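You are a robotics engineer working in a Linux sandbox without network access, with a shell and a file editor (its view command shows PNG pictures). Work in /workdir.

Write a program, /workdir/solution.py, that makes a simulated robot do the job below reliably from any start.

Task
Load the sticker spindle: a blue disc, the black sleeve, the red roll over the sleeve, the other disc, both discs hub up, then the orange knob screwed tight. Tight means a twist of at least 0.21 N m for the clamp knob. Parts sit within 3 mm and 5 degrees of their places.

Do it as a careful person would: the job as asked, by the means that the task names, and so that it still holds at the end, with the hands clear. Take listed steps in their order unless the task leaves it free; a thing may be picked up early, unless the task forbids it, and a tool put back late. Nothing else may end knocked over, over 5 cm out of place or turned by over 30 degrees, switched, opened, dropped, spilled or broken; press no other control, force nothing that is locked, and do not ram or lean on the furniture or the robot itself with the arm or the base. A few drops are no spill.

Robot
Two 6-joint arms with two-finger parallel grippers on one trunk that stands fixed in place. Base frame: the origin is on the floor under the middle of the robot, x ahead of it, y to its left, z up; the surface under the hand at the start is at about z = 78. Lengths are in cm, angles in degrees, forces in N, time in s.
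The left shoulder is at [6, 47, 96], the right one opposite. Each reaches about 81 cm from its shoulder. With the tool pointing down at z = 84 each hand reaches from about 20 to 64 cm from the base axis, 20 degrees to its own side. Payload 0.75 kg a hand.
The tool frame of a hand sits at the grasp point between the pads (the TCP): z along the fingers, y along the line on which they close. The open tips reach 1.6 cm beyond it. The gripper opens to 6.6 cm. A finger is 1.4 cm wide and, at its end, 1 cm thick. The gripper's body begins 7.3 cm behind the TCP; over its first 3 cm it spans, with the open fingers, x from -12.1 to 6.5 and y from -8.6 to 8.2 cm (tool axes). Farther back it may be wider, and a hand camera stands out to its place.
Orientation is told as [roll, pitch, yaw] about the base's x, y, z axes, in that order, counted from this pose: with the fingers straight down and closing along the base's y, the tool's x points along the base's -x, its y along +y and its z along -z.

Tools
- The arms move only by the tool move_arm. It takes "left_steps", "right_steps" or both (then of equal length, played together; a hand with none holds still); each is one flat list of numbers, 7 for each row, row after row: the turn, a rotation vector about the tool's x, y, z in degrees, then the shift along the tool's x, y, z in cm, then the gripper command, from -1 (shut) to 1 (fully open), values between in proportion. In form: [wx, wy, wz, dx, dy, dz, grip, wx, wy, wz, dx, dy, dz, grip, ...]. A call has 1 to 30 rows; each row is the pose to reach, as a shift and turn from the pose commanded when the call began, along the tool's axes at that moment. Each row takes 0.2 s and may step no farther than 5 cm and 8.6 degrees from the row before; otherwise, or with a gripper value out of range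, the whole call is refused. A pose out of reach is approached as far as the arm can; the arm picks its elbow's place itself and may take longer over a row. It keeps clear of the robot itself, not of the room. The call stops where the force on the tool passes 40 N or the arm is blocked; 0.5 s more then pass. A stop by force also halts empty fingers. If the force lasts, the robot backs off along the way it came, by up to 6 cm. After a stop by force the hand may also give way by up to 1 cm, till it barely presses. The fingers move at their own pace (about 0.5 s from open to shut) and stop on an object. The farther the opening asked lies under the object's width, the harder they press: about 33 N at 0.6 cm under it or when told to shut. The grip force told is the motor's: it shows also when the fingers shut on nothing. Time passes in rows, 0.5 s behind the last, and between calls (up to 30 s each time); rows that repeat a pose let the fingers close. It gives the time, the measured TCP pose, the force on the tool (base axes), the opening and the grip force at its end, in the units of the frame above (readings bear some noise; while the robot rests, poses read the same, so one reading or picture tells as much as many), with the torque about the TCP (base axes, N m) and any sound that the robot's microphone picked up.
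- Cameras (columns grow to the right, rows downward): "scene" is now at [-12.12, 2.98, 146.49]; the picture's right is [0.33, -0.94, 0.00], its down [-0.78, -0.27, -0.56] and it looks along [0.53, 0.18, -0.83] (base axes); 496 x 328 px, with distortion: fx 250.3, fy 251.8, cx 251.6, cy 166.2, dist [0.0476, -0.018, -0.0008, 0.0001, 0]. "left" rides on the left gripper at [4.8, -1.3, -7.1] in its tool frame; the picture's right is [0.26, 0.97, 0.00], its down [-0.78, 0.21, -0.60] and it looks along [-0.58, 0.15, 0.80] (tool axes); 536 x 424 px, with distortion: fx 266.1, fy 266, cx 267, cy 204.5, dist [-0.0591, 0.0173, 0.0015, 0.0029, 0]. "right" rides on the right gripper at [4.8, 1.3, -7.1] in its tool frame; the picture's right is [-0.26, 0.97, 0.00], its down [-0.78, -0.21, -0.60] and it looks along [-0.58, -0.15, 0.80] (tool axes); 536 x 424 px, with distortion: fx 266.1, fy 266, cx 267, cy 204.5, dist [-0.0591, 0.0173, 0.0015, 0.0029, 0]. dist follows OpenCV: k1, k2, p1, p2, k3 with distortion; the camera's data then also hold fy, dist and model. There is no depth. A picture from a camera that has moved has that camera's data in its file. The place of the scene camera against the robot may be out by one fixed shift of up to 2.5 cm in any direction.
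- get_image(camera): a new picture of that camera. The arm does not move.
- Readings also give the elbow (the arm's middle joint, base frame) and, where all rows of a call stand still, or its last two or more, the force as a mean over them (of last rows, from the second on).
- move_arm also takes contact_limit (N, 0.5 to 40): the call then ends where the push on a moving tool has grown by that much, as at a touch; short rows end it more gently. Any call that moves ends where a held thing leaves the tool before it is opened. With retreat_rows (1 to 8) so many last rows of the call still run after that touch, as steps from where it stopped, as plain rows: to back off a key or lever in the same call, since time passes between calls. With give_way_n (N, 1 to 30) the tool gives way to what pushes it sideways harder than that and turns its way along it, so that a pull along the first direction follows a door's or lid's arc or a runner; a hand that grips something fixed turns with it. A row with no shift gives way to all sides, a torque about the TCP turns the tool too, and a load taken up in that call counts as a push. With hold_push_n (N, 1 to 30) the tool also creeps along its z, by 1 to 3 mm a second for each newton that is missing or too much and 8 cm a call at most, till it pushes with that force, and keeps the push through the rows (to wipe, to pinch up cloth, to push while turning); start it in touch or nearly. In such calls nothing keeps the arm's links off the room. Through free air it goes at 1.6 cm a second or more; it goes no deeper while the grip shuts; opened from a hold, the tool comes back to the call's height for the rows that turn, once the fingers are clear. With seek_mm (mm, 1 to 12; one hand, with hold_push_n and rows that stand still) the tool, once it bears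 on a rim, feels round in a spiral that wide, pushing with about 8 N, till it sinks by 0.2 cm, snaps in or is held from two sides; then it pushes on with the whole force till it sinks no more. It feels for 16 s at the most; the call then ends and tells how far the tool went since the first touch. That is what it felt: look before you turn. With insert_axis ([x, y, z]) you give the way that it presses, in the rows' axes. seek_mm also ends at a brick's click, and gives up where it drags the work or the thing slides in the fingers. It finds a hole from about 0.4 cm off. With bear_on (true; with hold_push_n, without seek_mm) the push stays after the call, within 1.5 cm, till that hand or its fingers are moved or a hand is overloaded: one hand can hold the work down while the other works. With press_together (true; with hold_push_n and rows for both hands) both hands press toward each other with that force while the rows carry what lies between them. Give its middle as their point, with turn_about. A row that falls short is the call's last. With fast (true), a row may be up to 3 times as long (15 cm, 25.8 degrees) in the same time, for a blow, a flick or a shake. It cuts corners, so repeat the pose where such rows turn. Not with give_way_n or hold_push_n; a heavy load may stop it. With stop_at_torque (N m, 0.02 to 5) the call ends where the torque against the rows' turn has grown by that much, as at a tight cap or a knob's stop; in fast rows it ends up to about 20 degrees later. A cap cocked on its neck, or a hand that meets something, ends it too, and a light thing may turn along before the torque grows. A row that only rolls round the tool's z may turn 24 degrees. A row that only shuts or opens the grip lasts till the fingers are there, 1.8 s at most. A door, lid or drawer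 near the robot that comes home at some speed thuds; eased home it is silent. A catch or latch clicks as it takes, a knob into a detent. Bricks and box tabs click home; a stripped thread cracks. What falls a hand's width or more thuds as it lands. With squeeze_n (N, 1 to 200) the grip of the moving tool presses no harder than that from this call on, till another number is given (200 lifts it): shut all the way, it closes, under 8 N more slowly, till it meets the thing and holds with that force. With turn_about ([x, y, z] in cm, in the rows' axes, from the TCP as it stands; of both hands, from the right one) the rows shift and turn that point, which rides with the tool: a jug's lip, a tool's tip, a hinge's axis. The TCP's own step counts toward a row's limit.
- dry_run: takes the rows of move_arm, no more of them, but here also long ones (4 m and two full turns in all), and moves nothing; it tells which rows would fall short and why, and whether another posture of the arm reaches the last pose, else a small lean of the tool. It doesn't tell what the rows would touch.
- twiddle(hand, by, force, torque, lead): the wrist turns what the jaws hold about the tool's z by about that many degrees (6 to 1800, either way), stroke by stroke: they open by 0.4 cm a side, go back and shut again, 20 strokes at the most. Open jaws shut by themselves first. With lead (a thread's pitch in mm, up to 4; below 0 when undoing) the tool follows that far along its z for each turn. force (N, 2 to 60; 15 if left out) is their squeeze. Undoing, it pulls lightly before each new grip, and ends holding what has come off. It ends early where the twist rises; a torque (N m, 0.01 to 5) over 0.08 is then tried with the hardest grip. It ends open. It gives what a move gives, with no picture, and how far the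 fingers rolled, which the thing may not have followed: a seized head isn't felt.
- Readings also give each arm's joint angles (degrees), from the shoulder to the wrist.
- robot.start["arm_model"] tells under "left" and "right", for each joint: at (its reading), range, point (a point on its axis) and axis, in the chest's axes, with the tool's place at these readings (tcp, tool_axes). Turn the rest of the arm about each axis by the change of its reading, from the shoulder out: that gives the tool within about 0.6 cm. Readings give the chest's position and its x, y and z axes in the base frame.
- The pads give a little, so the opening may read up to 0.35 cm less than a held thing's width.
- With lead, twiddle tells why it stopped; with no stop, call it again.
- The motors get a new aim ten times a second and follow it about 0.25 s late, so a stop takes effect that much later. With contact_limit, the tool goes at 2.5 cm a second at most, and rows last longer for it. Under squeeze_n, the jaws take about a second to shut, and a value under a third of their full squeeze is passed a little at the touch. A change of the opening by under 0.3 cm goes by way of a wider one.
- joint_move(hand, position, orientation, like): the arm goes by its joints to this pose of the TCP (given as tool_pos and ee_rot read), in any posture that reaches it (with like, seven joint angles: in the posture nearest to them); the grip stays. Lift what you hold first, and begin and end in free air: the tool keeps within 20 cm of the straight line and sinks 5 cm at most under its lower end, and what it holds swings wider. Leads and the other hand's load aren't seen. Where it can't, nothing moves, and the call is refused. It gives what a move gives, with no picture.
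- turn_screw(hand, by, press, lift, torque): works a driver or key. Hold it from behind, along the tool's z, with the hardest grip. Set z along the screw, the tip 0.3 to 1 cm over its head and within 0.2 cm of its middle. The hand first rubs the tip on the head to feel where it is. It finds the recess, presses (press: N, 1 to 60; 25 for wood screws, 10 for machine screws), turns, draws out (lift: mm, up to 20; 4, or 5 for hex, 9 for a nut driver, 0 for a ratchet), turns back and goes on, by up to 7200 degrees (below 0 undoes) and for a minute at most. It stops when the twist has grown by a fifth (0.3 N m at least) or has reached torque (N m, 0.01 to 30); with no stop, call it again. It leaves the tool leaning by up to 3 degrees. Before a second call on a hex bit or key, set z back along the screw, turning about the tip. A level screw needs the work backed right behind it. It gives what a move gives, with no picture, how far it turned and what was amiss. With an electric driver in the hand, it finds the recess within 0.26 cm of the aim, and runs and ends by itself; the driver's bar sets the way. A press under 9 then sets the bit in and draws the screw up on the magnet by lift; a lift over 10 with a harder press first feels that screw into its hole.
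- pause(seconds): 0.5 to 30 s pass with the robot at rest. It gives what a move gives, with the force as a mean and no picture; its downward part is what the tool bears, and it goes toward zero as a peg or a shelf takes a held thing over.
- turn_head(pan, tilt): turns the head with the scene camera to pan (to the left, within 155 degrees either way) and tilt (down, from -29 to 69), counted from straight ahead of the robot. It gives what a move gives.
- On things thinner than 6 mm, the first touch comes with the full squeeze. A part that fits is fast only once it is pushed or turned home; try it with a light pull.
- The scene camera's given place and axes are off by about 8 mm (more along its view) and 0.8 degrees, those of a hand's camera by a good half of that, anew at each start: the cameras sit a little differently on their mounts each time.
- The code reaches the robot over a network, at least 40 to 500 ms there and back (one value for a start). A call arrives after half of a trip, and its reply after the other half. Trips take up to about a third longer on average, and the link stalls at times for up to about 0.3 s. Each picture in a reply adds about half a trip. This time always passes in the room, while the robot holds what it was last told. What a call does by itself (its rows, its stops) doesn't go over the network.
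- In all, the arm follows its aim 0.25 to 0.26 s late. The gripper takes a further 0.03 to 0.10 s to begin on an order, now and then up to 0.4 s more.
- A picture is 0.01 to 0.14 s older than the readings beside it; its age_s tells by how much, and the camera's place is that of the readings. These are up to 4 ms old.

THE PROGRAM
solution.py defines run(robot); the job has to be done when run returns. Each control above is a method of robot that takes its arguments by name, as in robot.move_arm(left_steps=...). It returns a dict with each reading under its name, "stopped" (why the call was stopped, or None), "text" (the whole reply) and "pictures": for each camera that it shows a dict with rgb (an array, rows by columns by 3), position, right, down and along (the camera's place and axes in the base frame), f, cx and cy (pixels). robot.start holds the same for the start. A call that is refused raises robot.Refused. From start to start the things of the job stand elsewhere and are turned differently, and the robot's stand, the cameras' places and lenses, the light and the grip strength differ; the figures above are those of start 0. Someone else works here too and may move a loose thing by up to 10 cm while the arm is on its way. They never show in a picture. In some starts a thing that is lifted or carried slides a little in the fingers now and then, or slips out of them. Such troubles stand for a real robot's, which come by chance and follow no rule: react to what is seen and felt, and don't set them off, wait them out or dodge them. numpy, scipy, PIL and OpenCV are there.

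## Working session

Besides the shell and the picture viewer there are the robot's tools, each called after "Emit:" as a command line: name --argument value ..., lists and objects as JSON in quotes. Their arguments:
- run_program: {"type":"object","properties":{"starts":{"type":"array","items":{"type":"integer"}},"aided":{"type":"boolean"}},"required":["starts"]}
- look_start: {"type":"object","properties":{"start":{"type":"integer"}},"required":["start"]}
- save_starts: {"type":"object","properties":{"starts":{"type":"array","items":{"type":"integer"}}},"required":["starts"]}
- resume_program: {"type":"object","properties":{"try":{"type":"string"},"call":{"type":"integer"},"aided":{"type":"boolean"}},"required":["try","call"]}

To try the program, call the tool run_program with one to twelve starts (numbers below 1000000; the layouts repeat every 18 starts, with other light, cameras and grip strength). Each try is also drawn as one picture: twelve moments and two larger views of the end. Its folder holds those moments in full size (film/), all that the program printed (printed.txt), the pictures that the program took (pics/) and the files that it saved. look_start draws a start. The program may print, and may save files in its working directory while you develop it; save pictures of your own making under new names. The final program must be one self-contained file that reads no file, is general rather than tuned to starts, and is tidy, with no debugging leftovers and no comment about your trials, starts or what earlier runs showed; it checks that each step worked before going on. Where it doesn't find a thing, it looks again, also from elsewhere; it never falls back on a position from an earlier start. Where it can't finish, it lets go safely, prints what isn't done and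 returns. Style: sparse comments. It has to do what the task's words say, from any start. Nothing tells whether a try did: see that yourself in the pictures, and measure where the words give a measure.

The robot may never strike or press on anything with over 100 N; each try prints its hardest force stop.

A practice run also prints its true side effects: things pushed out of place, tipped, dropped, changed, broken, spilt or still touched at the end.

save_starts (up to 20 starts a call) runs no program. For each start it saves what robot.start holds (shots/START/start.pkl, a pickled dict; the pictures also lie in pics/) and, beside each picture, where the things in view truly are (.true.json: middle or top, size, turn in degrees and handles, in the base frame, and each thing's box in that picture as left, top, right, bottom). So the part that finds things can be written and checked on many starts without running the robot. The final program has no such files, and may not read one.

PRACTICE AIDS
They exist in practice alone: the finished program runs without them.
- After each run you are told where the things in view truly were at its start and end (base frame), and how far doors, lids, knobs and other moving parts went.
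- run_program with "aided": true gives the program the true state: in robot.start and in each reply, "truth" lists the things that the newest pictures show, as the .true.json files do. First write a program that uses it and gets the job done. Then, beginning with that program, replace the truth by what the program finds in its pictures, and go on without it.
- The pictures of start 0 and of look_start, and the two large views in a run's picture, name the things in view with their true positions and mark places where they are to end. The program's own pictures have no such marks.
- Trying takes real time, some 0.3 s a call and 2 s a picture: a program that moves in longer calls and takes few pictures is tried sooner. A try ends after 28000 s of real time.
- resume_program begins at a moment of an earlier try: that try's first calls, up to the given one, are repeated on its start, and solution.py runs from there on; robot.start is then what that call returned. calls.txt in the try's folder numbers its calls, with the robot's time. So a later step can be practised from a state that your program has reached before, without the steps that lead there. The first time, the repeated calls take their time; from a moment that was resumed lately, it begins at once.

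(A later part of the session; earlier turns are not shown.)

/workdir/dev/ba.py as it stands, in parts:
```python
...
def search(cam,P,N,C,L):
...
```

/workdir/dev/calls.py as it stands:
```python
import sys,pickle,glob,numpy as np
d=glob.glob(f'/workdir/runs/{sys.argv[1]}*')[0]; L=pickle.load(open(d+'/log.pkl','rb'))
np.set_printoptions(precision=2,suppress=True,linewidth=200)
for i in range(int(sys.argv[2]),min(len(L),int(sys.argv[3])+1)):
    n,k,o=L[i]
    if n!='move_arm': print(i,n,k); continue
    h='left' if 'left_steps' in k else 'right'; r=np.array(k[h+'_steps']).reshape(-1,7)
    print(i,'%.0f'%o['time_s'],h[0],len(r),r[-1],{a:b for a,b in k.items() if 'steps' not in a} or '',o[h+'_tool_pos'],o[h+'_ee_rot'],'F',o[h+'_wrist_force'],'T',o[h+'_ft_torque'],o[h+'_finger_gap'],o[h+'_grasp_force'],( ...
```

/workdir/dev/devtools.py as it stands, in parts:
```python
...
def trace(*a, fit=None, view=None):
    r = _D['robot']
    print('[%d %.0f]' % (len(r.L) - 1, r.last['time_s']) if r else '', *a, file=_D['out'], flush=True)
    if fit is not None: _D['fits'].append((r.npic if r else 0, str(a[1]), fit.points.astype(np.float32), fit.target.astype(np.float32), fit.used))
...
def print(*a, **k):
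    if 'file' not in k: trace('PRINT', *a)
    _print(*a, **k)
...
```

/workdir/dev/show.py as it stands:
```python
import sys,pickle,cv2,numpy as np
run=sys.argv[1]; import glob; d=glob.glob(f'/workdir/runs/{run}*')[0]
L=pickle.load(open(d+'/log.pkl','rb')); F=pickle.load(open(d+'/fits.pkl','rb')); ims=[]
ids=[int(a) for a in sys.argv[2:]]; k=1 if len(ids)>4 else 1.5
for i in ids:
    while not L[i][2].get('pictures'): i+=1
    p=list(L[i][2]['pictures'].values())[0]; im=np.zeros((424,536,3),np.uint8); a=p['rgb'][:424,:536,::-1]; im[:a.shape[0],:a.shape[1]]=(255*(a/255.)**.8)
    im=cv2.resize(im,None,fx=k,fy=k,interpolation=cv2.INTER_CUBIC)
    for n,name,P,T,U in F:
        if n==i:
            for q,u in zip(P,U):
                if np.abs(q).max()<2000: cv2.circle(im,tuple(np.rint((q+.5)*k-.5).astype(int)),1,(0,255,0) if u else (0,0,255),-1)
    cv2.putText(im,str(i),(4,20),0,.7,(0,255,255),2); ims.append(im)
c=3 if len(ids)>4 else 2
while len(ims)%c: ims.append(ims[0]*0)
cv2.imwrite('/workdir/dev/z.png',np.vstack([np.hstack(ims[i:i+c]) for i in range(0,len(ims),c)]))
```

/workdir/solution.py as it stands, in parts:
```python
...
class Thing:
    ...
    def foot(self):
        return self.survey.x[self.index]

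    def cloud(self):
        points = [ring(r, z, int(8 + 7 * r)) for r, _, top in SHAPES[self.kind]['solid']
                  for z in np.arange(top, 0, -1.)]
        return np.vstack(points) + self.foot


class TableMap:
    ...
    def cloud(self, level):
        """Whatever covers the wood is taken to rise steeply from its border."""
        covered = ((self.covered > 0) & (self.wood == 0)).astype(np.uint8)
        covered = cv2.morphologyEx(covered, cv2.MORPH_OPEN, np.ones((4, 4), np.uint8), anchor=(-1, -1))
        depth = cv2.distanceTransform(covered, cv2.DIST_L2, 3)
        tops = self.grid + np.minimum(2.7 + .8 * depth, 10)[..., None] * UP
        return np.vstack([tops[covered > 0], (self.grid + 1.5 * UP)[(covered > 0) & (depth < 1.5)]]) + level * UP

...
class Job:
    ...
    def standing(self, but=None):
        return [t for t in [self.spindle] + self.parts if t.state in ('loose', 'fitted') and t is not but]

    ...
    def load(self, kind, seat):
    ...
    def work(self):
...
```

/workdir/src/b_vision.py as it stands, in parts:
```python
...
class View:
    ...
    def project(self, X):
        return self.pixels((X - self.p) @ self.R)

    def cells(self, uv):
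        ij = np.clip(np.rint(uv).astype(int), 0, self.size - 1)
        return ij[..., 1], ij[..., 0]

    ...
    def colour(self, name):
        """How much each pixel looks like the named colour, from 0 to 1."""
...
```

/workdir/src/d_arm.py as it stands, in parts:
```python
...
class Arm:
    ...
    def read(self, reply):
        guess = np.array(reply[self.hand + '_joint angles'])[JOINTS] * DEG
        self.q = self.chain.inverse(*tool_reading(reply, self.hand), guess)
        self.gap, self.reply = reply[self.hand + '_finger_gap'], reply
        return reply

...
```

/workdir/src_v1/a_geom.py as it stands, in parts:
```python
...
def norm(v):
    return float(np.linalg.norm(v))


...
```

```bash
cd /workdir && f(){ grep -vE "(loose|fitted) q|overview|True$" runs/$1/trace.txt | cut -c1-170; }; echo == 40; f 014_start40 | sed -n '/seat roll/,$p' | head -50; echo == 48; f 014_start48 | sed -n '/seat sleeve/,$p' | grep -v hover| head -60; echo == 51;  f 014_start51 | tail -12 | head -6
```

```text
== 40
[105 151] seat roll [0.   0.   1.76]
[105 151] route disc 0.37 left [ 12.   -18.76 -58.13] None
[114 165] in hand disc q 0.99 cover 0.84 [ 0.52 -0.02  2.34] [ 0.05 -0.04 -0.09] [-0.18 -0.3   0.  ] gap 4.4
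[117 168] in hand disc q 0.92 cover 0.79 [0.73 0.03 3.28] [0.21 0.03 0.94] [-0.21  0.8   0.01] gap 2.22
[119 173] STOP stopped in row 12 (left hand): the held thing left the tool; the comma []
[119 173] PRINT Trying again: the left arm was stopped on its way
[124 178] left disc lost q 0.39 cover 0.81 [15.91 -4.72  0.02]
[138 200] left disc lost q 0.43 cover 0.88 [  8.52 -14.14   0.16]
[153 223] PRINT Trying again: the disc was not found
[156 230] left disc lost q 0.46 cover 0.76 [15.68 -4.09  0.07]
[170 251] left disc lost q 0.47 cover 0.87 [  8.5  -14.02   0.14]
[185 275] PRINT Trying again: the disc was not found
[188 281] left disc lost q 0.47 cover 0.63 [15.91 -3.87 -0.  ]
[193 290] left disc lost q 0.38 cover 0.93 [ 6.29 -7.12  0.36]
[205 310] left disc lost q 0.43 cover 0.93 [  8.77 -13.99   0.23]
[220 334] PRINT Trying again: the disc was not found
[237 362] left disc lost q 0.46 cover 0.86 [  8.49 -14.04   0.12]
[252 387] PRINT Trying again: the disc was not found
[255 394] left disc lost q 0.48 cover 0.61 [15.89 -3.91 -0.01]
[269 417] left disc lost q 0.44 cover 0.91 [  8.51 -13.87   0.2 ]
[284 441] PRINT Stopped: the disc was not found
[285 444] PRINT Not done: the disc is not fitted, the knob is not fitted, the knob is not tight
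== 48
[78 125] seat sleeve [0.   0.   3.24]
[78 125] route roll 0.79 left [ 18.   -48.78 -53.08] None
[87 140] in hand roll q 0.94 cover 0.97 [ 1.3  -0.04  4.84] [ 0.01 -0.07 -0.05] [ 0.24  0.01 -0.01] gap 6.58
[90 144] in hand roll q 0.94 cover 0.83 [1.3  0.01 4.81] [ 0.    0.01 -0.03] [ 0.25  0.11 -0.01] gap 5.36
[93 148] in hand roll q 0.93 cover 0.83 [1.3  0.01 4.82] [ 0.02 -0.02  0.  ] [ 0.27  0.17 -0.01] gap 5.36
[99 153] in hand roll q 0.94 cover 0.83 [1.31 0.01 4.82] [ 0.02 -0.03 -0.  ] [ 0.27  0.18 -0.01] gap 5.36
[100 155]   lower 9.95 [-0.01 -0.02  9.79] [9.5, -10.3, -0.3] None
[101 155] in hand roll q 0.94 cover 0.83 [1.3  0.   4.82] [ 0.02 -0.03 -0.01] [ 0.28  0.18 -0.01] gap 5.36
[102 158]   lower 8.55 [ 0.02 -0.18  8.78] [0.9, -1.6, 1.9] None
[104 159] in hand roll q 0.95 cover 0.83 [1.31 0.   4.82] [ 0.02 -0.03 -0.01] [ 0.28  0.19 -0.01] gap 5.36
[105 161]   lower 6.75 [-0.1   0.13  6.55] [2.0, -1.3, 1.9] None
[106 161] in hand roll q 0.95 cover 0.83 [1.31 0.   4.82] [ 0.02 -0.03 -0.01] [ 0.29  0.19 -0.01] gap 5.36
[107 164]   lower 2.38 [ 0.21 -0.18  3.32] [1.6, -1.6, 14.1] None
[108 165] STOP stopped in row 3 (left hand): the force on the tool changed by as much []
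[108 165]   lower 2.38 [ 0.2  -0.17  3.33] [3.5, -5.1, 6.6] stopped in row 3 (left hand): the force on the tool changed by as much as was asked; the commanded pose now li
[109 168] STOP stopped in row 3 (left hand): the force on the tool changed by as much []
[109 168]   lower 2.38 [ 0.2  -0.19  3.33] [3.2, -4.8, 5.0] stopped in row 3 (left hand): the force on the tool changed by as much as was asked; the commanded pose now li
[110 169]   lower 2.38 [ 0.18 -0.2   3.32] [-5.8, 8.2, 9.2] None
[111 171]   lower 2.38 [ 0.2  -0.22  3.3 ] [-1.2, 1.5, 17.8] None
[112 172]   lower 2.38 [ 0.19 -0.23  3.3 ] [-3.1, 5.2, 18.9] None
[113 173]   lower 2.38 [ 0.19 -0.23  3.29] [-2.4, 3.6, 24.2] None
[114 175] STOP stopped in row 3 (left hand): the force on the tool changed by as much []
[114 175]   lower 2.38 [ 0.19 -0.22  3.3 ] [2.4, -2.6, 6.9] stopped in row 3 (left hand): the force on the tool changed by as much as was asked; the commanded pose now li
[114 175] PRINT Trying again: the roll sticks on the spindle
[118 180] in hand roll q 0.92 cover 0.82 [ 1.42 -0.01  4.76] [ 0.13 -0.04 -0.06] [ 0.46  1.9  -0.02] gap 5.36
[119 186]   lower 2.00 [-0.03 -0.09  2.24] [2.3, -0.4, 0.9] None
[120 186] in hand roll q 0.93 cover 0.82 [ 1.42 -0.01  4.76] [-0. -0. -0.] [ 0.01 -0.01 -0.  ] gap 5.36
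[121 188]   lower 0.00 [ 0.19 -0.02  0.06] [-0.6, 0.3, 4.6] None
[123 191] route roll 0.79 left [ 18.   -42.02 -53.11] None
[130 199] in hand roll q 0.88 cover 0.97 [ 1.4  -0.04  5.14] [-0.03 -0.09 -0.05] [ 0.17  0.02 -0.01] gap 6.58
[133 202] in hand roll q 0.92 cover 0.85 [1.39 0.   5.12] [-0.01  0.   -0.02] [ 0.17  0.02 -0.01] gap 5.37
[136 206] in hand roll q 0.92 cover 0.85 [1.39 0.   5.12] [ 0.   -0.02  0.  ] [ 0.19  0.05 -0.01] gap 5.37
[141 211] in hand roll q 0.92 cover 0.85 [1.39 0.   5.12] [ 0.01 -0.02 -0.  ] [ 0.2   0.06 -0.01] gap 5.37
[142 214]   lower 9.95 [-0.04 -0.22 10.29] [2.0, -2.6, 1.9] None
[143 214] in hand roll q 0.92 cover 0.85 [1.39 0.   5.12] [ 0.   -0.02 -0.  ] [ 0.18  0.06 -0.01] gap 5.37
[144 216]   lower 8.55 [0.12 0.01 8.65] [0.8, -1.3, 1.7] None
[147 218] in hand roll q 0.92 cover 0.85 [1.39 0.   5.12] [ 0.01 -0.02 -0.  ] [ 0.2   0.06 -0.01] gap 5.37
[148 220]   lower 6.75 [0.08 0.   6.93] [0.3, -2.1, 1.9] None
[149 220] in hand roll q 0.92 cover 0.85 [ 1.39 -0.    5.12] [ 0.01 -0.02 -0.  ] [ 0.21  0.07 -0.01] gap 5.37
[150 224]   lower 2.38 [ 0.15 -0.22  3.32] [0.2, 1.3, 14.4] None
[151 225]   lower 2.38 [ 0.18 -0.23  3.31] [-4.1, 7.1, 18.5] None
[152 226]   lower 2.38 [ 0.2  -0.27  3.28] [-2.1, 3.4, 23.1] None
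[153 228] STOP stopped in row 3 (left hand): the force on the tool changed by as much []
[153 228]   lower 2.38 [ 0.18 -0.24  3.31] [1.2, -2.0, 6.3] stopped in row 3 (left hand): the force on the tool changed by as much as was asked; the commanded pose now li
[154 229]   lower 2.38 [ 0.15 -0.21  3.31] [-7.6, 11.2, 6.7] None
[155 231] STOP stopped in row 3 (left hand): the force on the tool changed by as much []
[155 231]   lower 2.38 [ 0.17 -0.23  3.29] [1.5, -1.4, 5.2] stopped in row 3 (left hand): the force on the tool changed by as much as was asked; the commanded pose now li
[156 233]   lower 2.38 [ 0.16 -0.22  3.29] [3.7, -5.2, 14.8] None
[157 234] STOP stopped in row 3 (left hand): the force on the tool changed by as much []
[157 234]   lower 2.38 [ 0.16 -0.21  3.29] [4.7, -5.1, 6.2] stopped in row 3 (left hand): the force on the tool changed by as much as was asked; the commanded pose now li
[157 234] PRINT Trying again: the roll sticks on the spindle
[161 239] in hand roll q 0.92 cover 0.84 [ 1.54 -0.01  5.05] [ 0.15 -0.03 -0.07] [ 0.31  2.13 -0.01] gap 5.37
[162 245]   lower 2.00 [ 0.14 -0.32  2.2 ] [1.0, -1.2, 2.0] None
[163 245] in hand roll q 0.92 cover 0.84 [ 1.54 -0.01  5.05] [-0. -0. -0.] [ 0.01 -0.02 -0.  ] gap 5.37
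[164 247]   lower 0.00 [0.11 0.01 0.05] [-0.6, -0.8, 5.2] None
[166 250] route roll 0.79 left [ 18.   -42.06 -53.12] None
[176 261] in hand roll q 0.89 cover 0.97 [ 1.31 -0.05  4.97] [-0.03 -0.08 -0.04] [ 0.22  0.02 -0.01] gap 6.59
[179 264] in hand roll q 0.93 cover 0.83 [1.36 0.   4.99] [0.04 0.   0.01] [ 0.27  0.1  -0.01] gap 5.36
[182 268] in hand roll q 0.93 cover 0.83 [1.36 0.   4.99] [ 0.01 -0.03 -0.  ] [ 0.32  0.12 -0.01] gap 5.36
[188 274] in hand roll q 0.93 cover 0.83 [1.36 0.   4.99] [ 0.01 -0.03 -0.  ] [ 0.32  0.13 -0.01] gap 5.36
== 51
[111 180]   lower 2.38 [-0.03 -0.15  2.13] [-1.2, -1.6, -1.0] stopped in row 4 (right hand): the force on the tool changed by as much as was asked; the commanded pose now
[112 182] STOP stopped in row 2 (right hand): the force on the tool changed by as muc []
[112 182]   lower 1.78 [0.03 0.01 1.84] [0.5, 0.5, 1.4] stopped in row 2 (right hand): the force on the tool changed by as much as was asked; the commanded pose now lies 
[113 182] in hand roll q 0.95 cover 0.79 [1.4  0.03 4.89] [ 0.02 -0.   -0.01] [ 0.04  0.2  -0.  ] gap 5.44
[118 187] seat roll [0.   0.   1.93]
[118 187] PRINT Trying again: there is no room to take the disc
```

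View /workdir/runs/014_start40/film.png

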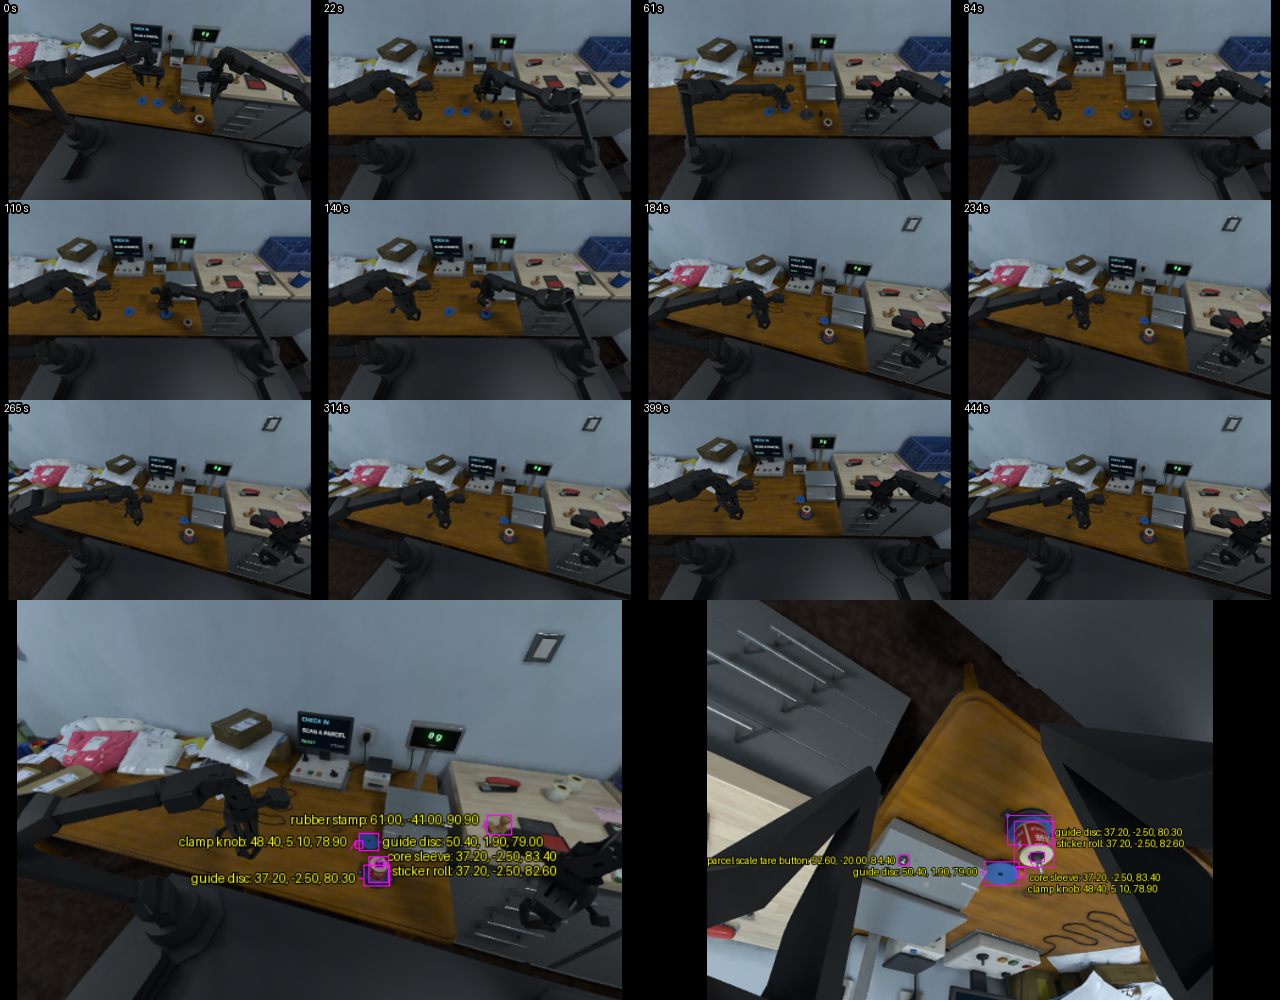

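```bash
cd /workdir && python dev/calls.py 014_start40 112 121; python dev/show.py 014_start40 114 117 124 138 193 205
```

```text
112 164 l 5 [ 0.12 -0.09 -0.16  0.31  0.12  1.58  0.33] {'contact_limit': 15} [39.8, 24.56, 80.68] [-0.4, -11.8, -16.0] F [0.6, -0.1, 3.0] T [0.12, 0.18, 0.03] 4.4 0.1  
113 165 l 2 [ 0.31  0.03 -0.44  0.16 -0.05  0.34  0.33]  [39.79, 24.55, 80.34] [-0.7, -11.7, -15.5] F [0.6, -1.0, 3.3] T [0.15, 0.11, -0.01] 4.4 0.0  
114 get_image {'camera': 'left'}
115 166 l 2 [ 0.  0.  0.  0.  0.  0. -1.] {'squeeze_n': 200} [39.81, 24.58, 80.25] [-0.9, -11.9, -15.3] F [-3.6, 1.0, 6.1] T [-0.14, -0.23, -0.02] 2.24 23.2  
116 168 l 6 [ 0.69 -2.12  0.56 -1.92 -0.56 -5.65 -1.  ]  [39.8, 24.54, 84.33] [-0.8, -11.6, -15.7] F [-0.4, -0.7, -5.8] T [-0.1, -0.19, -0.03] 2.22 23.5  
117 get_image {'camera': 'left'}
118 170 l 6 [-0.    0.    0.03 -1.97 -0.05 -9.48 -1.  ]  [39.75, 24.58, 93.87] [-0.8, -11.6, -15.6] F [0.7, -0.2, -6.1] T [-0.09, -0.18, -0.02] 2.22 23.0  
119 173 l 12 [  8.39   1.49  38.7   -4.25 -26.59   2.92  -1.  ]  [38.85, 0.85, 92.97] [-0.4, -10.9, -50.3] F [8.7, -12.0, 1.7] T [0.11, 0.17, 0.0] 0.01 15.4 stopped in row 12 (left hand): the held thing left the tool; 
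120 174 l 2 [ 0.  0.  0.  0.  0.  0. -1.]  [38.85, 0.87, 93.04] [-0.4, -11.0, -50.3] F [7.7, -11.8, 1.1] T [0.14, 0.16, -0.03] 0.01 15.8  
121 176 l 2 [0.   0.   0.   0.   0.   0.   0.33]  [38.88, 0.92, 93.0] [-0.3, -11.1, -50.2] F [8.4, -12.2, 0.8] T [0.11, 0.14, 0.0] 4.39 0.2  
```

View /workdir/dev/z.png

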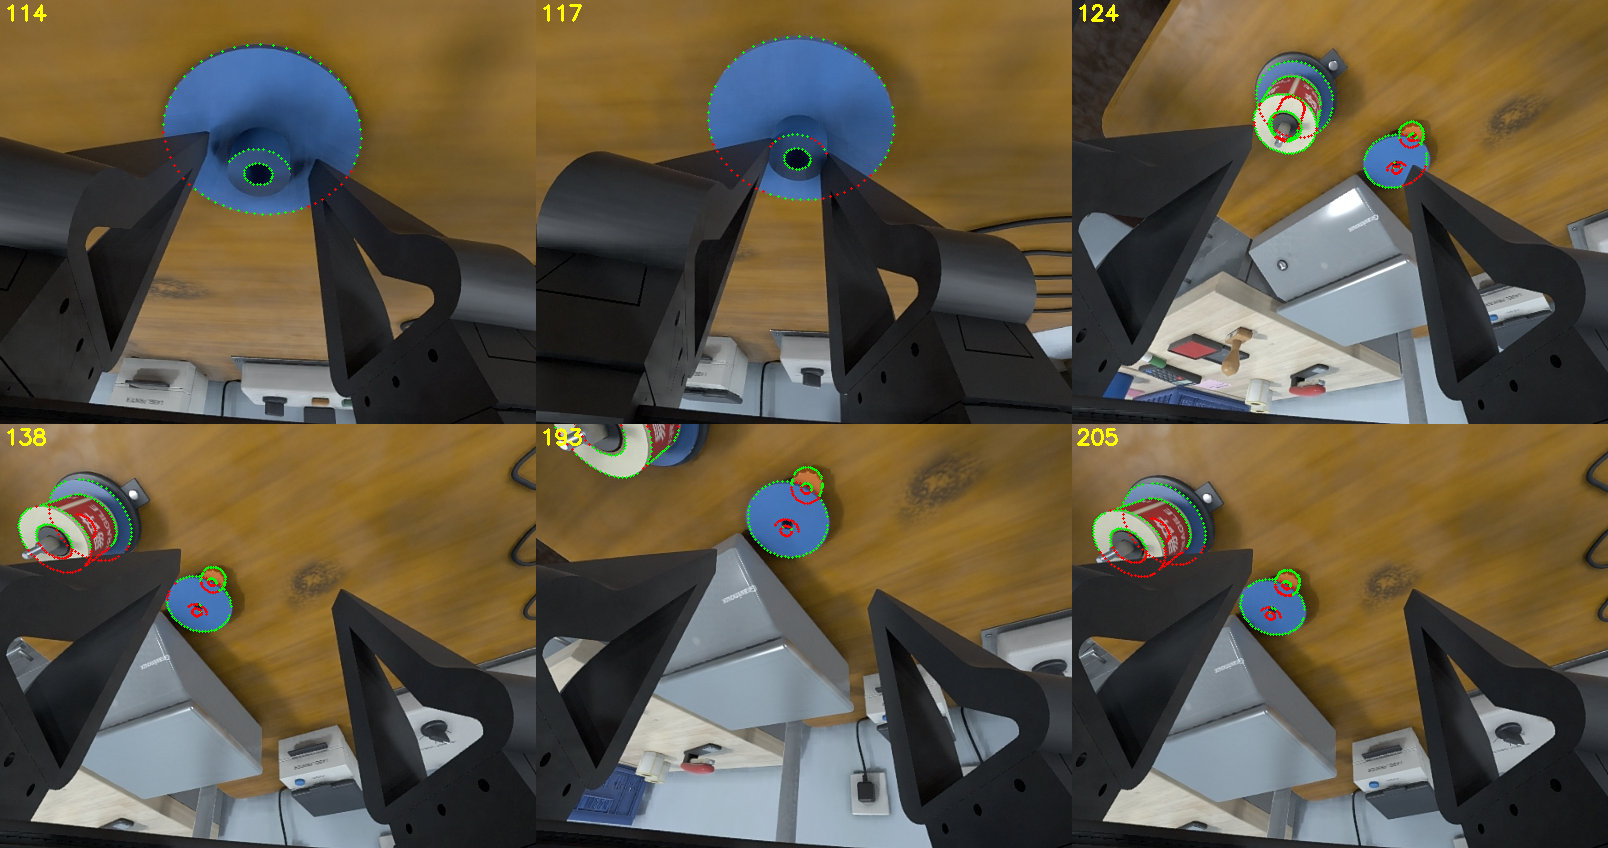

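```bash
cd /workdir && cat > dev/ev.py <<'E'
import sys,glob,re,numpy as np
for d in sorted(glob.glob(f'/workdir/runs/{sys.argv[1]}*'),key=lambda s:int(s.split('start')[-1])):
    out=[]
    for l in open(d+'/trace.txt'):
        m=re.match(r'\[(\d+) (\d+)\] in hand (\w+) q (\S+) cover (\S+) \[(.*?)\] \[(.*?)\] \[(.*?)\] gap (\S+)',l)
        if m:
            v=np.array(m[7].split(),float); t=np.array(m[8].split(),float)
            if np.linalg.norm(v)>.25 or float(m[4])<.7 or np.linalg.norm(t)>3.5: out.append(f'{m[1]}:{m[3]} q{m[4]} d={v.tolist()} t={t[1]} gap {m[9]}')
        elif re.search('AGAIN|PRINT|SOUND|felt|cinch',l) or 'route' in l and 'None' not in l: out.append(re.sub(r'\s+',' ',re.sub(r'^\[(\d+) \d+\]',r'\1:',l))[:100])
    seats=re.findall(r'seat \w+ \[.*? (\S+)\s*\]',open(d+'/trace.txt').read())
    print('==',d.split('/')[-1],'seats',*seats); print('   '+' | '.join(out))
E
python dev/ev.py 014; python dev/show.py 014_start48 78 87 106 118 122 213
```

```text
== 014_start37 seats 1.43 3.13 1.65 7.47 9.83 9.27
   25: AGAIN disc  | 34:disc q0.99 d=[0.23, 0.08, -0.13] t=-0.18 gap 4.41 | 137:disc q0.86 d=[0.14, -0.01, -0.16] t=7.01 gap 2.26 | 227: cinch [0.24 0.29 0.36] 0.03837947521459226  | 233: PRINT The spindle is loaded. 
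== 014_start38 seats 1.14 3.21 1.61 7.39 9.9 9.28
   75:sleeve q0.74 d=[-0.0, 0.02, 0.21] t=4.16 gap 2.22 | 218: cinch [0.11 0.17 0.13 0.13 0.21 0.26 0.31 0.38] 0.03755525859081236  | 224: PRINT The spindle is loaded. 
== 014_start39 seats 1.41 3.15 1.76 7.47 9.94 9.32
   115:roll q0.91 d=[0.24, 0.01, -0.33] t=1.05 gap 5.34 | 229: cinch [0.09 0.08 0.18 0.18 0.23 0.29 0.33] 0.048061756949537925  | 235: PRINT The spindle is loaded. 
== 014_start40 seats 1.45 3.05 1.76
   101:roll q0.89 d=[0.3, 0.06, -0.19] t=2.34 gap 5.43 | 117:disc q0.92 d=[0.21, 0.03, 0.94] t=0.8 gap 2.22 | 119: PRINT Trying again: the left arm was stopped on its way  | 153: PRINT Trying again: the disc was not found  | 185: PRINT Trying again: the disc was not found  | 220: PRINT Trying again: the disc was not found  | 252: PRINT Trying again: the disc was not found  | 284: PRINT Stopped: the disc was not found  | 285: PRINT Not done: the disc is not fitted, the knob is not fitted, the knob is not tight 
== 014_start42 seats 1.48 3.05 1.96 7.55 9.83 9.19
   123:disc q0.93 d=[0.02, 0.01, 0.56] t=-1.18 gap 2.2 | 134:disc q0.68 d=[-0.0, -0.0, 0.0] t=-0.43 gap 2.2 | 215: cinch [0.2 0.22 0.34 0.35] 0.04196330913242722  | 221: PRINT The spindle is loaded. 
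== 014_start44 seats 1.24 3.27 1.87 7.51 10.01 9.45
   220: cinch [0.18 0.2 0.22 0.31 0.32 0.41] 0.03656754173458626  | 226: PRINT The spindle is loaded. 
== 014_start46 seats 1.47 3.12 1.87 7.6 10.05 9.37
   210: cinch [0.19 0.27 0.32 0.36] 0.04  | 216: PRINT The spindle is loaded. 
== 014_start47 seats 1.33 3.21 1.73 7.47 9.87 9.28
   26: AGAIN disc  | 110: felt [0.03 0.04 1.86]  | 141:disc q0.73 d=[0.05, -0.01, -0.04] t=3.76 gap 2.24 | 209: cinch [0.23 0.3 0.35] 0.03  | 216: PRINT The spindle is loaded. 
== 014_start48 seats 1.26 3.24
   25: AGAIN disc  | 114: PRINT Trying again: the roll sticks on the spindle  | 157: PRINT Trying again: the roll sticks on the spindle  | 207: PRINT Trying again: the roll sticks on the spindle  | 211:roll q0.23 d=[-0.75, -0.03, -0.36] t=-10.99 gap 5.38 | 211: PRINT Stopped: the roll is not in the hand as it should be  | 214:roll q0.24 d=[-1.24, -0.03, -0.74] t=-17.44 gap 5.38 | 214: PRINT Stopped: the roll is not in the hand as it should be  | 214: PRINT Not done: the roll is not fitted, the disc is not fitted, the knob is not fitted, the kno
== 014_start49 seats 1.46 3.01 1.76 7.4 9.87 9.35
   45:disc q0.72 d=[-0.03, 0.01, -0.17] t=-6.8 gap 2.29 | 102: felt [0. 0.14 1.67]  | 209: cinch [0.16 0.23 0.33 0.34] 0.04  | 215: PRINT The spindle is loaded. 
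== 014_start51 seats 1.46 3.02 1.93
   109: felt [-0.12 -0.17 3.33]  | 110:roll q0.95 d=[-0.27, 0.01, 0.05] t=-3.2 gap 5.44 | 118: PRINT Trying again: there is no room to take the disc  | 118: PRINT Trying again: there is no room to take the disc  | 118: PRINT Trying again: there is no room to take the disc  | 118: PRINT Trying again: there is no room to take the disc  | 118: PRINT Trying again: there is no room to take the disc  | 118: PRINT Stopped: there is no room to take the disc  | 119: PRINT Not done: the disc is not fitted, the knob is not fitted, the knob is not tight 
== 014_start52 seats 1.23 3.15 1.77 7.59 9.94 9.33
   221: cinch [0.13 0.21 0.24 0.32 0.35] 0.04690193034580706  | 227: PRINT The spindle is loaded. 
```

View /workdir/dev/z.png

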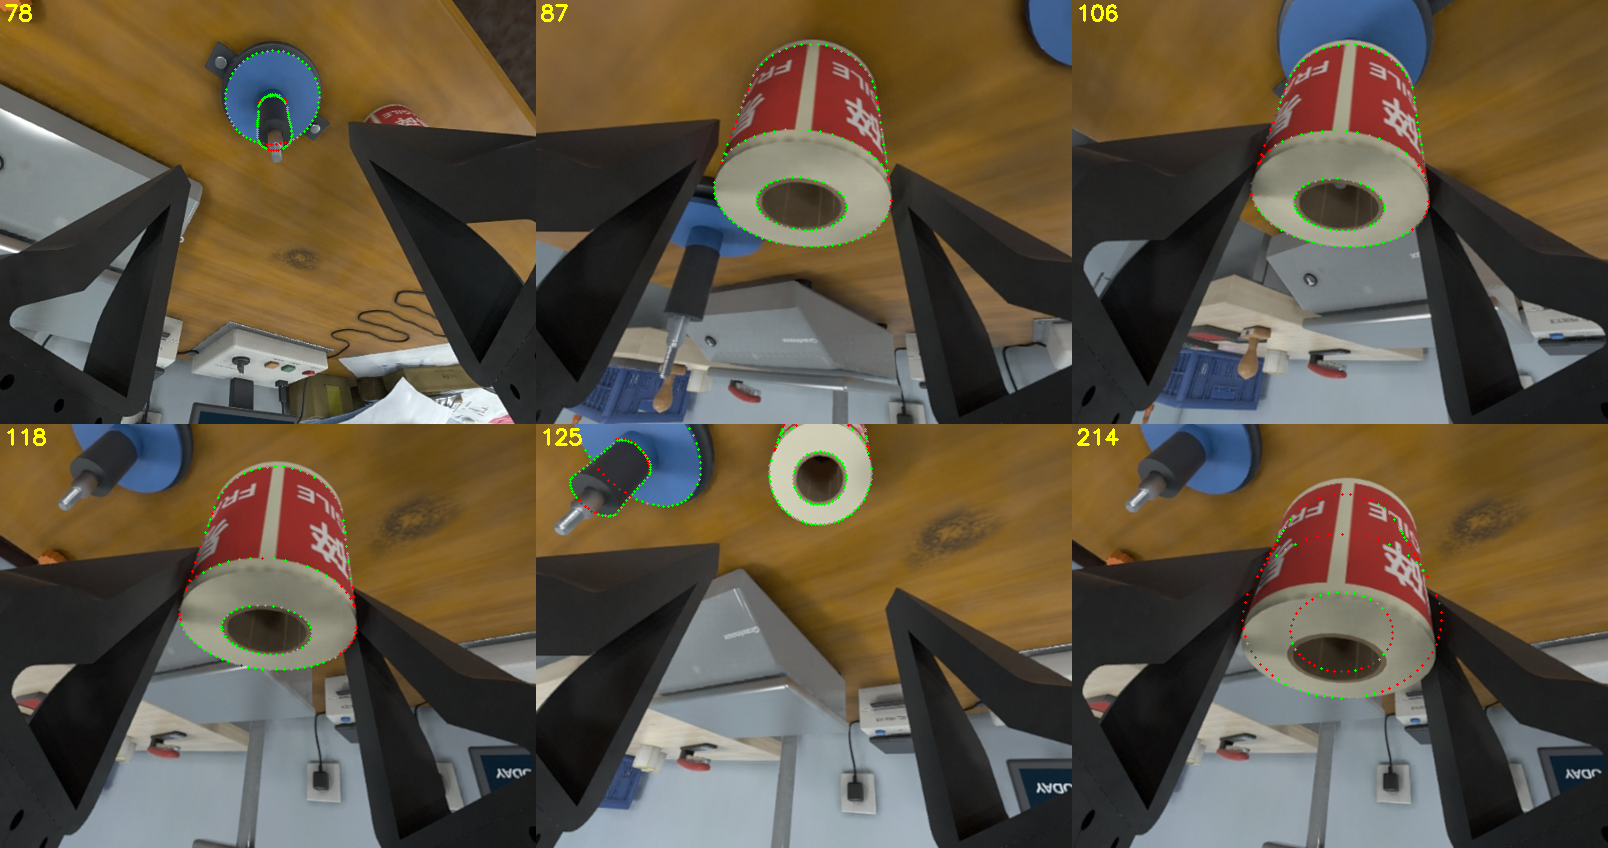

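```bash
cd /workdir && cat > dev/rejob.py <<'E'
import sys,pickle,glob,numpy as np,io,contextlib,cv2
def rejob(run,upto=10**9):
    d=glob.glob(f'/workdir/runs/{run}*')[0]
    L=pickle.load(open(d+'/log.pkl','rb')); src=open(d+'/solution.py').read().split('\nimport pickle, time, traceback')[0]
    G={'trace':lambda *a,**k:None}
    class End(Exception): pass
    class R:
        Refused=KeyError; start=L[0][2]; i=0
        def __getattr__(s,n):
            def f(**k):
                R.i+=1
                if R.i>min(upto,len(L)-1): raise End
                assert L[R.i][0]==n,(R.i,n,L[R.i][0]); return L[R.i][2]
            return f
    exec(src,G); job=G['Job'](R())
    try: job.work()
    except (End,G['Trouble']) as e: print('ended',R.i,e)
    return job,G,L
def drawmap(job):
    m=job.map; im=np.zeros(m.wood.shape+(3,),np.uint8); im[m.wood>0]=(30,90,130); im[(m.covered>0)&(m.wood>0)]=(30,160,160); im[(m.covered>0)&(m.wood==0)]=(120,120,120)
    im=cv2.resize(im[::-1,::-1],None,fx=7,fy=7,interpolation=cv2.INTER_NEAREST); f=lambda p:(int((59.5-p[1])*7),int((79.5-p[0])*7))
    for p in m.cloud(0): cv2.circle(im,f(p),1,(0,0,255),-1)
    for t in job.standing(): cv2.circle(im,f(t.foot),int(7*{'disc':4,'roll':2.8,'spindle':4.4}.get(t.kind,1.3)),(255,255,0) if t.seen else (255,0,255),1)
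    return im
if __name__=='__main__':
    ims=[]
    for a in sys.argv[1:]:
        job,G,L=rejob(a.split(':')[0],int(a.split(':')[1])); ims.append(drawmap(job))
        for t in job.standing(): print(t.kind,t.state,t.seen,t.foot.round(1))
    cv2.imwrite('/workdir/dev/z.png',np.hstack(ims))
E
python dev/rejob.py 014_start51:118 014_start40:105
```

```text
Trying again: there is no room to take the disc
Trying again: there is no room to take the disc
Trying again: there is no room to take the disc
Trying again: there is no room to take the disc
Trying again: there is no room to take the disc
ended 118 there is no room to take the disc
spindle loose True [42.4  3.  78. ]
disc loose True [42.9 28.3 78. ]
sleeve fitted True [42.4  3.  81.1]
roll fitted True [42.4  3.  79.9]
disc fitted True [42.4  3.  79.5]
knob loose True [ 38.  -18.4  78. ]
ended 106 
spindle loose True [36.8 -2.6 77.9]
disc fitted True [36.8 -2.6 79.4]
sleeve fitted True [36.8 -2.6 81.1]
roll fitted True [36.8 -2.6 79.7]
disc loose True [39.8 24.4 77.9]
knob loose True [48.3  4.5 77.9]
```

View /workdir/dev/z.png

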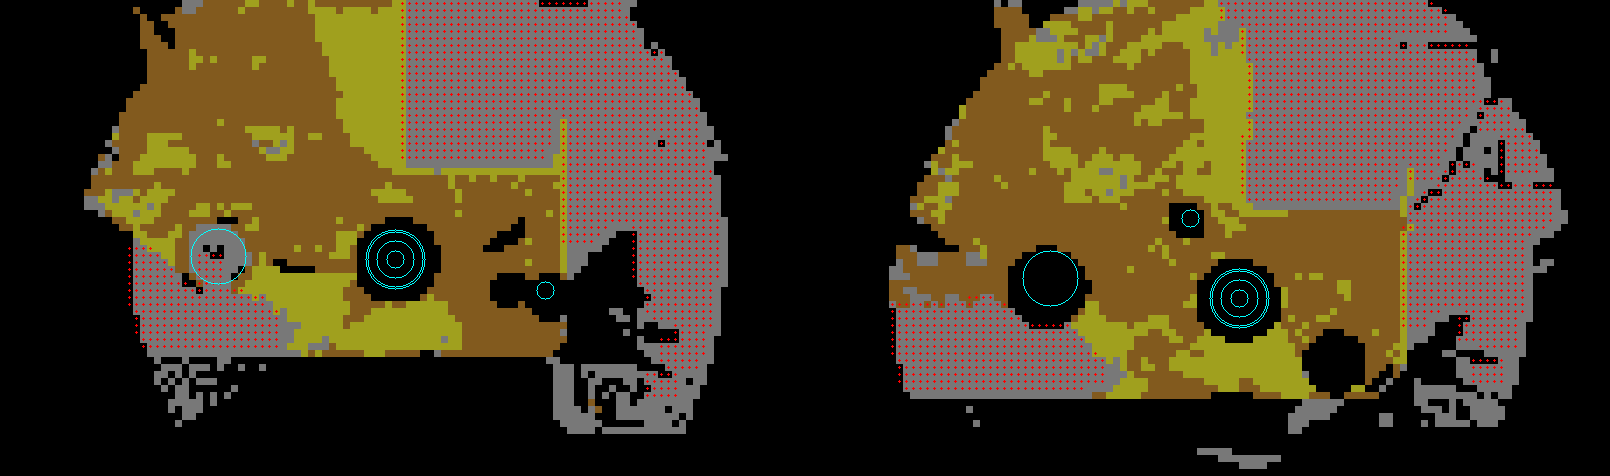

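```bash
cd /workdir && cat > dev/cov.py <<'E'
import sys; sys.path.insert(0,'/workdir/dev')
from rejob import *
job,G,L=rejob(sys.argv[1],1); ims=[]
for i in map(int,sys.argv[2:]):
    while not L[i][2].get('pictures'): i+=1
    v=G['View'](list(L[i][2]['pictures'].values())[0]); w=v.colour('wood')
    a=np.zeros((424,536,3),np.uint8); b=np.clip(v.rgb[...,::-1],0,255).astype(np.uint8); a[:b.shape[0],:b.shape[1]]=b
    c,_=cv2.findContours((w>.4).astype(np.uint8),cv2.RETR_LIST,cv2.CHAIN_APPROX_NONE); cv2.drawContours(a,c,-1,(0,255,0),1)
    for P in ([34,30,78.],[32,22,78.]):
        uv=v.project(np.array([P])); cv2.circle(a,tuple(np.clip(uv[0],-99,999).astype(int)),5,(0,0,255),1); print(i,uv.round(),v.rgb[v.cells(uv)].round())
    ims.append(a)
cv2.imwrite('/workdir/dev/z.png',np.vstack([np.hstack(ims[i:i+3]) for i in range(0,len(ims),3)]))
E
python dev/cov.py 014_start51 7 9 11 16 18 20
```

```text
ended 2 
8 [[567. 122.]] [[146. 107.  63.]]
8 [[527.  68.]] [[159. 118.  68.]]
10 [[ -90. -418.]] [[46. 38. 32.]]
10 [[  34. -295.]] [[40. 33. 26.]]
12 [[ 716. -431.]] [[138.  94.  35.]]
12 [[ 471. -347.]] [[ 68. 114. 180.]]
17 [[323. 260.]] [[178. 143. 104.]]
17 [[343. 232.]] [[202. 173. 143.]]
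19 [[728. -72.]] [[153. 106.  42.]]
19 [[ 617. -101.]] [[153. 106.  42.]]
21 [[492. 206.]] [[24. 24. 23.]]
21 [[485. 161.]] [[25. 24. 26.]]
```

View /workdir/dev/z.png

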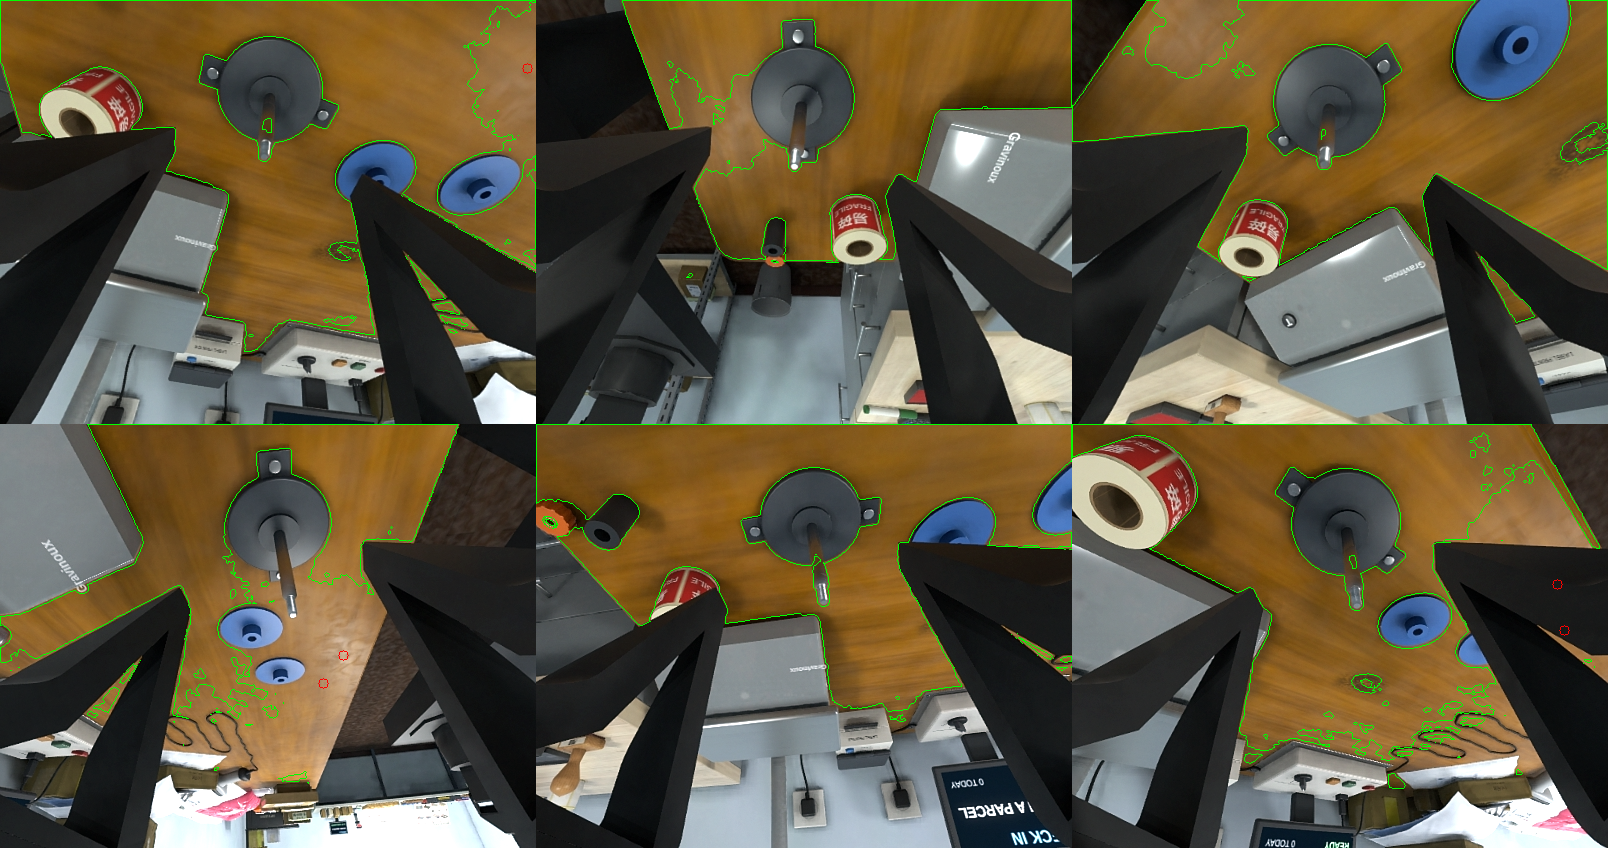

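```bash
cd /workdir && for s in 37 47 48; do echo == $s; grep -E "^\[(2[1-9]) " runs/014_start$s/trace.txt | grep -E "disc" | cut -c1-120 | head -14; done; for s in 47 49 51; do echo == $s; grep -B6 felt runs/014_start$s/trace.txt | grep -E "lower|felt|hover" | cut -c1-100; done; grep -h -A0 "lower 10.20" runs/014*/trace.txt | cut -c1-80
```

```text
== 37
[21 46] left disc loose q 1.00 cover 0.80 [-0.04  0.02  0.04]
[21 46] disc [51.87  9.17 77.94] True
[21 46] disc [38.66 14.02 77.94] True
[21 46] route disc 1.68 left [ 24.   -39.52 -55.83] None
[23 49] left disc loose q 1.00 cover 0.65 [-0.19  0.01  0.09]
[25 52] left disc loose q 0.03 cover 0.91 [-0.27  0.16 -0.05]
[25 52] left disc loose q 0.11 cover 0.57 [-2.93  3.3  -0.03]
[25 52] AGAIN disc
[25 52] route disc 2.21 left [ 24.    -0.43 -55.89] None
[28 57] left disc loose q 1.00 cover 1.00 [-3.99  3.87 -0.01]
[28 57]    surprise 50.9 disc
[28 57] left disc loose q 1.00 cover 0.50 [-0.17 -0.12  0.05]
== 47
[21 52] right disc loose q 1.00 cover 0.24 [-0.06 -0.08  0.02]
[21 52] right disc loose q 1.00 cover 0.24 [-0.06 -0.11  0.06]
[21 52] disc [43.41 30.62 78.1 ] True
[21 52] disc [36.7  16.61 78.1 ] True
[21 52] route disc 0.09 left [  6.   -44.7  -50.54] None
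[24 61] left disc loose q 1.00 cover 0.76 [-0.05 -0.19  0.09]
[24 61] left disc loose q 1.00 cover 1.00 [-0.04 -0.05  0.14]
[26 65] left disc loose q 0.05 cover 0.91 [ 0.2  -0.23 -0.01]
[26 65] left disc loose q 1.00 cover 0.52 [ 9.22 -1.04  0.16]
[26 65]    surprise 105.7 disc
[26 65] AGAIN disc
[26 65] route disc 0.09 left [  6.   -38.31 -50.58] None
[29 70] left disc loose q 1.00 cover 0.97 [-0.   -0.09  0.08]
== 48
[21 46] left disc loose q 1.00 cover 0.80 [-0.05  0.02 -0.03]
[21 46] disc [50.68 13.99 77.79] True
[21 46] disc [38.74 21.68 77.79] True
[21 46] route disc 0.79 left [ 18.   -36.46 -53.05] None
[23 49] left disc loose q 1.00 cover 0.77 [-0.04 -0.17  0.03]
[25 53] left disc loose q 0.00 cover 0.90 [0. 0. 0.]
[25 53] left disc loose q 1.00 cover 0.58 [ 6.84  0.7  -0.  ]
[25 53]    surprise 87.7 disc
[25 53] AGAIN disc
[25 53] route disc 0.79 left [ 18.   -32.11 -52.98] None
[28 57] left disc loose q 1.00 cover 0.77 [-0.03  0.07  0.02]
== 47
[103 192]   lower 8.55 [0.04 0.01 8.74] [1.3, 1.6, 2.2] None
[107 195]   hover [0.01 0.   8.23]
[108 199]   lower 6.75 [0.25 0.28 7.65] [1.4, 2.0, 7.9] None
[109 201]   lower 6.75 [0.25 0.32 7.61] [4.6, 7.1, 13.8] None
[110 208]   felt [0.03 0.04 1.86]
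== 49
[99 157]   hover [ 0.05 -0.03  8.04]
[100 159]   lower 6.75 [-0.01  0.3   7.51] [2.7, 4.6, 4.6] stopped in row 5 (right hand): the force 
[101 161]   lower 6.75 [0.02 0.33 7.5 ] [4.5, 7.0, 6.4] stopped in row 4 (right hand): the force on 
[102 171]   felt [0.   0.14 1.67]
== 51
[106 163]   hover [ 0.3  -0.01  8.24]
[107 166]   lower 6.75 [ 0.13 -0.25  8.11] [-8.5, -11.4, -3.2] stopped in row 5 (right hand): the fo
[108 168]   lower 6.75 [0.2  0.18 7.64] [0.8, -0.8, 14.5] None
[109 177]   felt [-0.12 -0.17  3.33]
[165 234]   lower 10.20 [-0.04  0.03 10.21] [1.7, 1.6, 2.1] None
--
[160 240]   lower 10.20 [-0.02 -0.03 10.3 ] [2.2, -1.6, 4.0] None
--
[168 264]   lower 10.20 [ 0.03  0.05 10.16] [0.7, 0.2, 2.7] None
--
[157 228]   lower 10.20 [-0.06 -0.01 10.18] [1.0, -0.9, 3.0] None
--
[162 242]   lower 10.20 [ 0.08 -0.06 10.25] [2.8, 2.8, 3.5] None
--
[154 229]   lower 10.20 [ 0.07  0.02 10.13] [0.9, 0.7, 4.0] None
--
[166 298]   lower 10.20 [-0.01  0.   10.17] [1.0, 1.8, 3.5] None
--
[154 236]   lower 10.20 [-0.01 -0.11 10.59] [4.8, -5.2, 9.6] None
[155 237]   lower 10.20 [ 0.06 -0.01 10.28] [-4.0, 7.2, -0.2] None
--
[162 285]   lower 10.20 [-0.02  0.02 10.19] [1.4, 2.7, 2.8] None
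```

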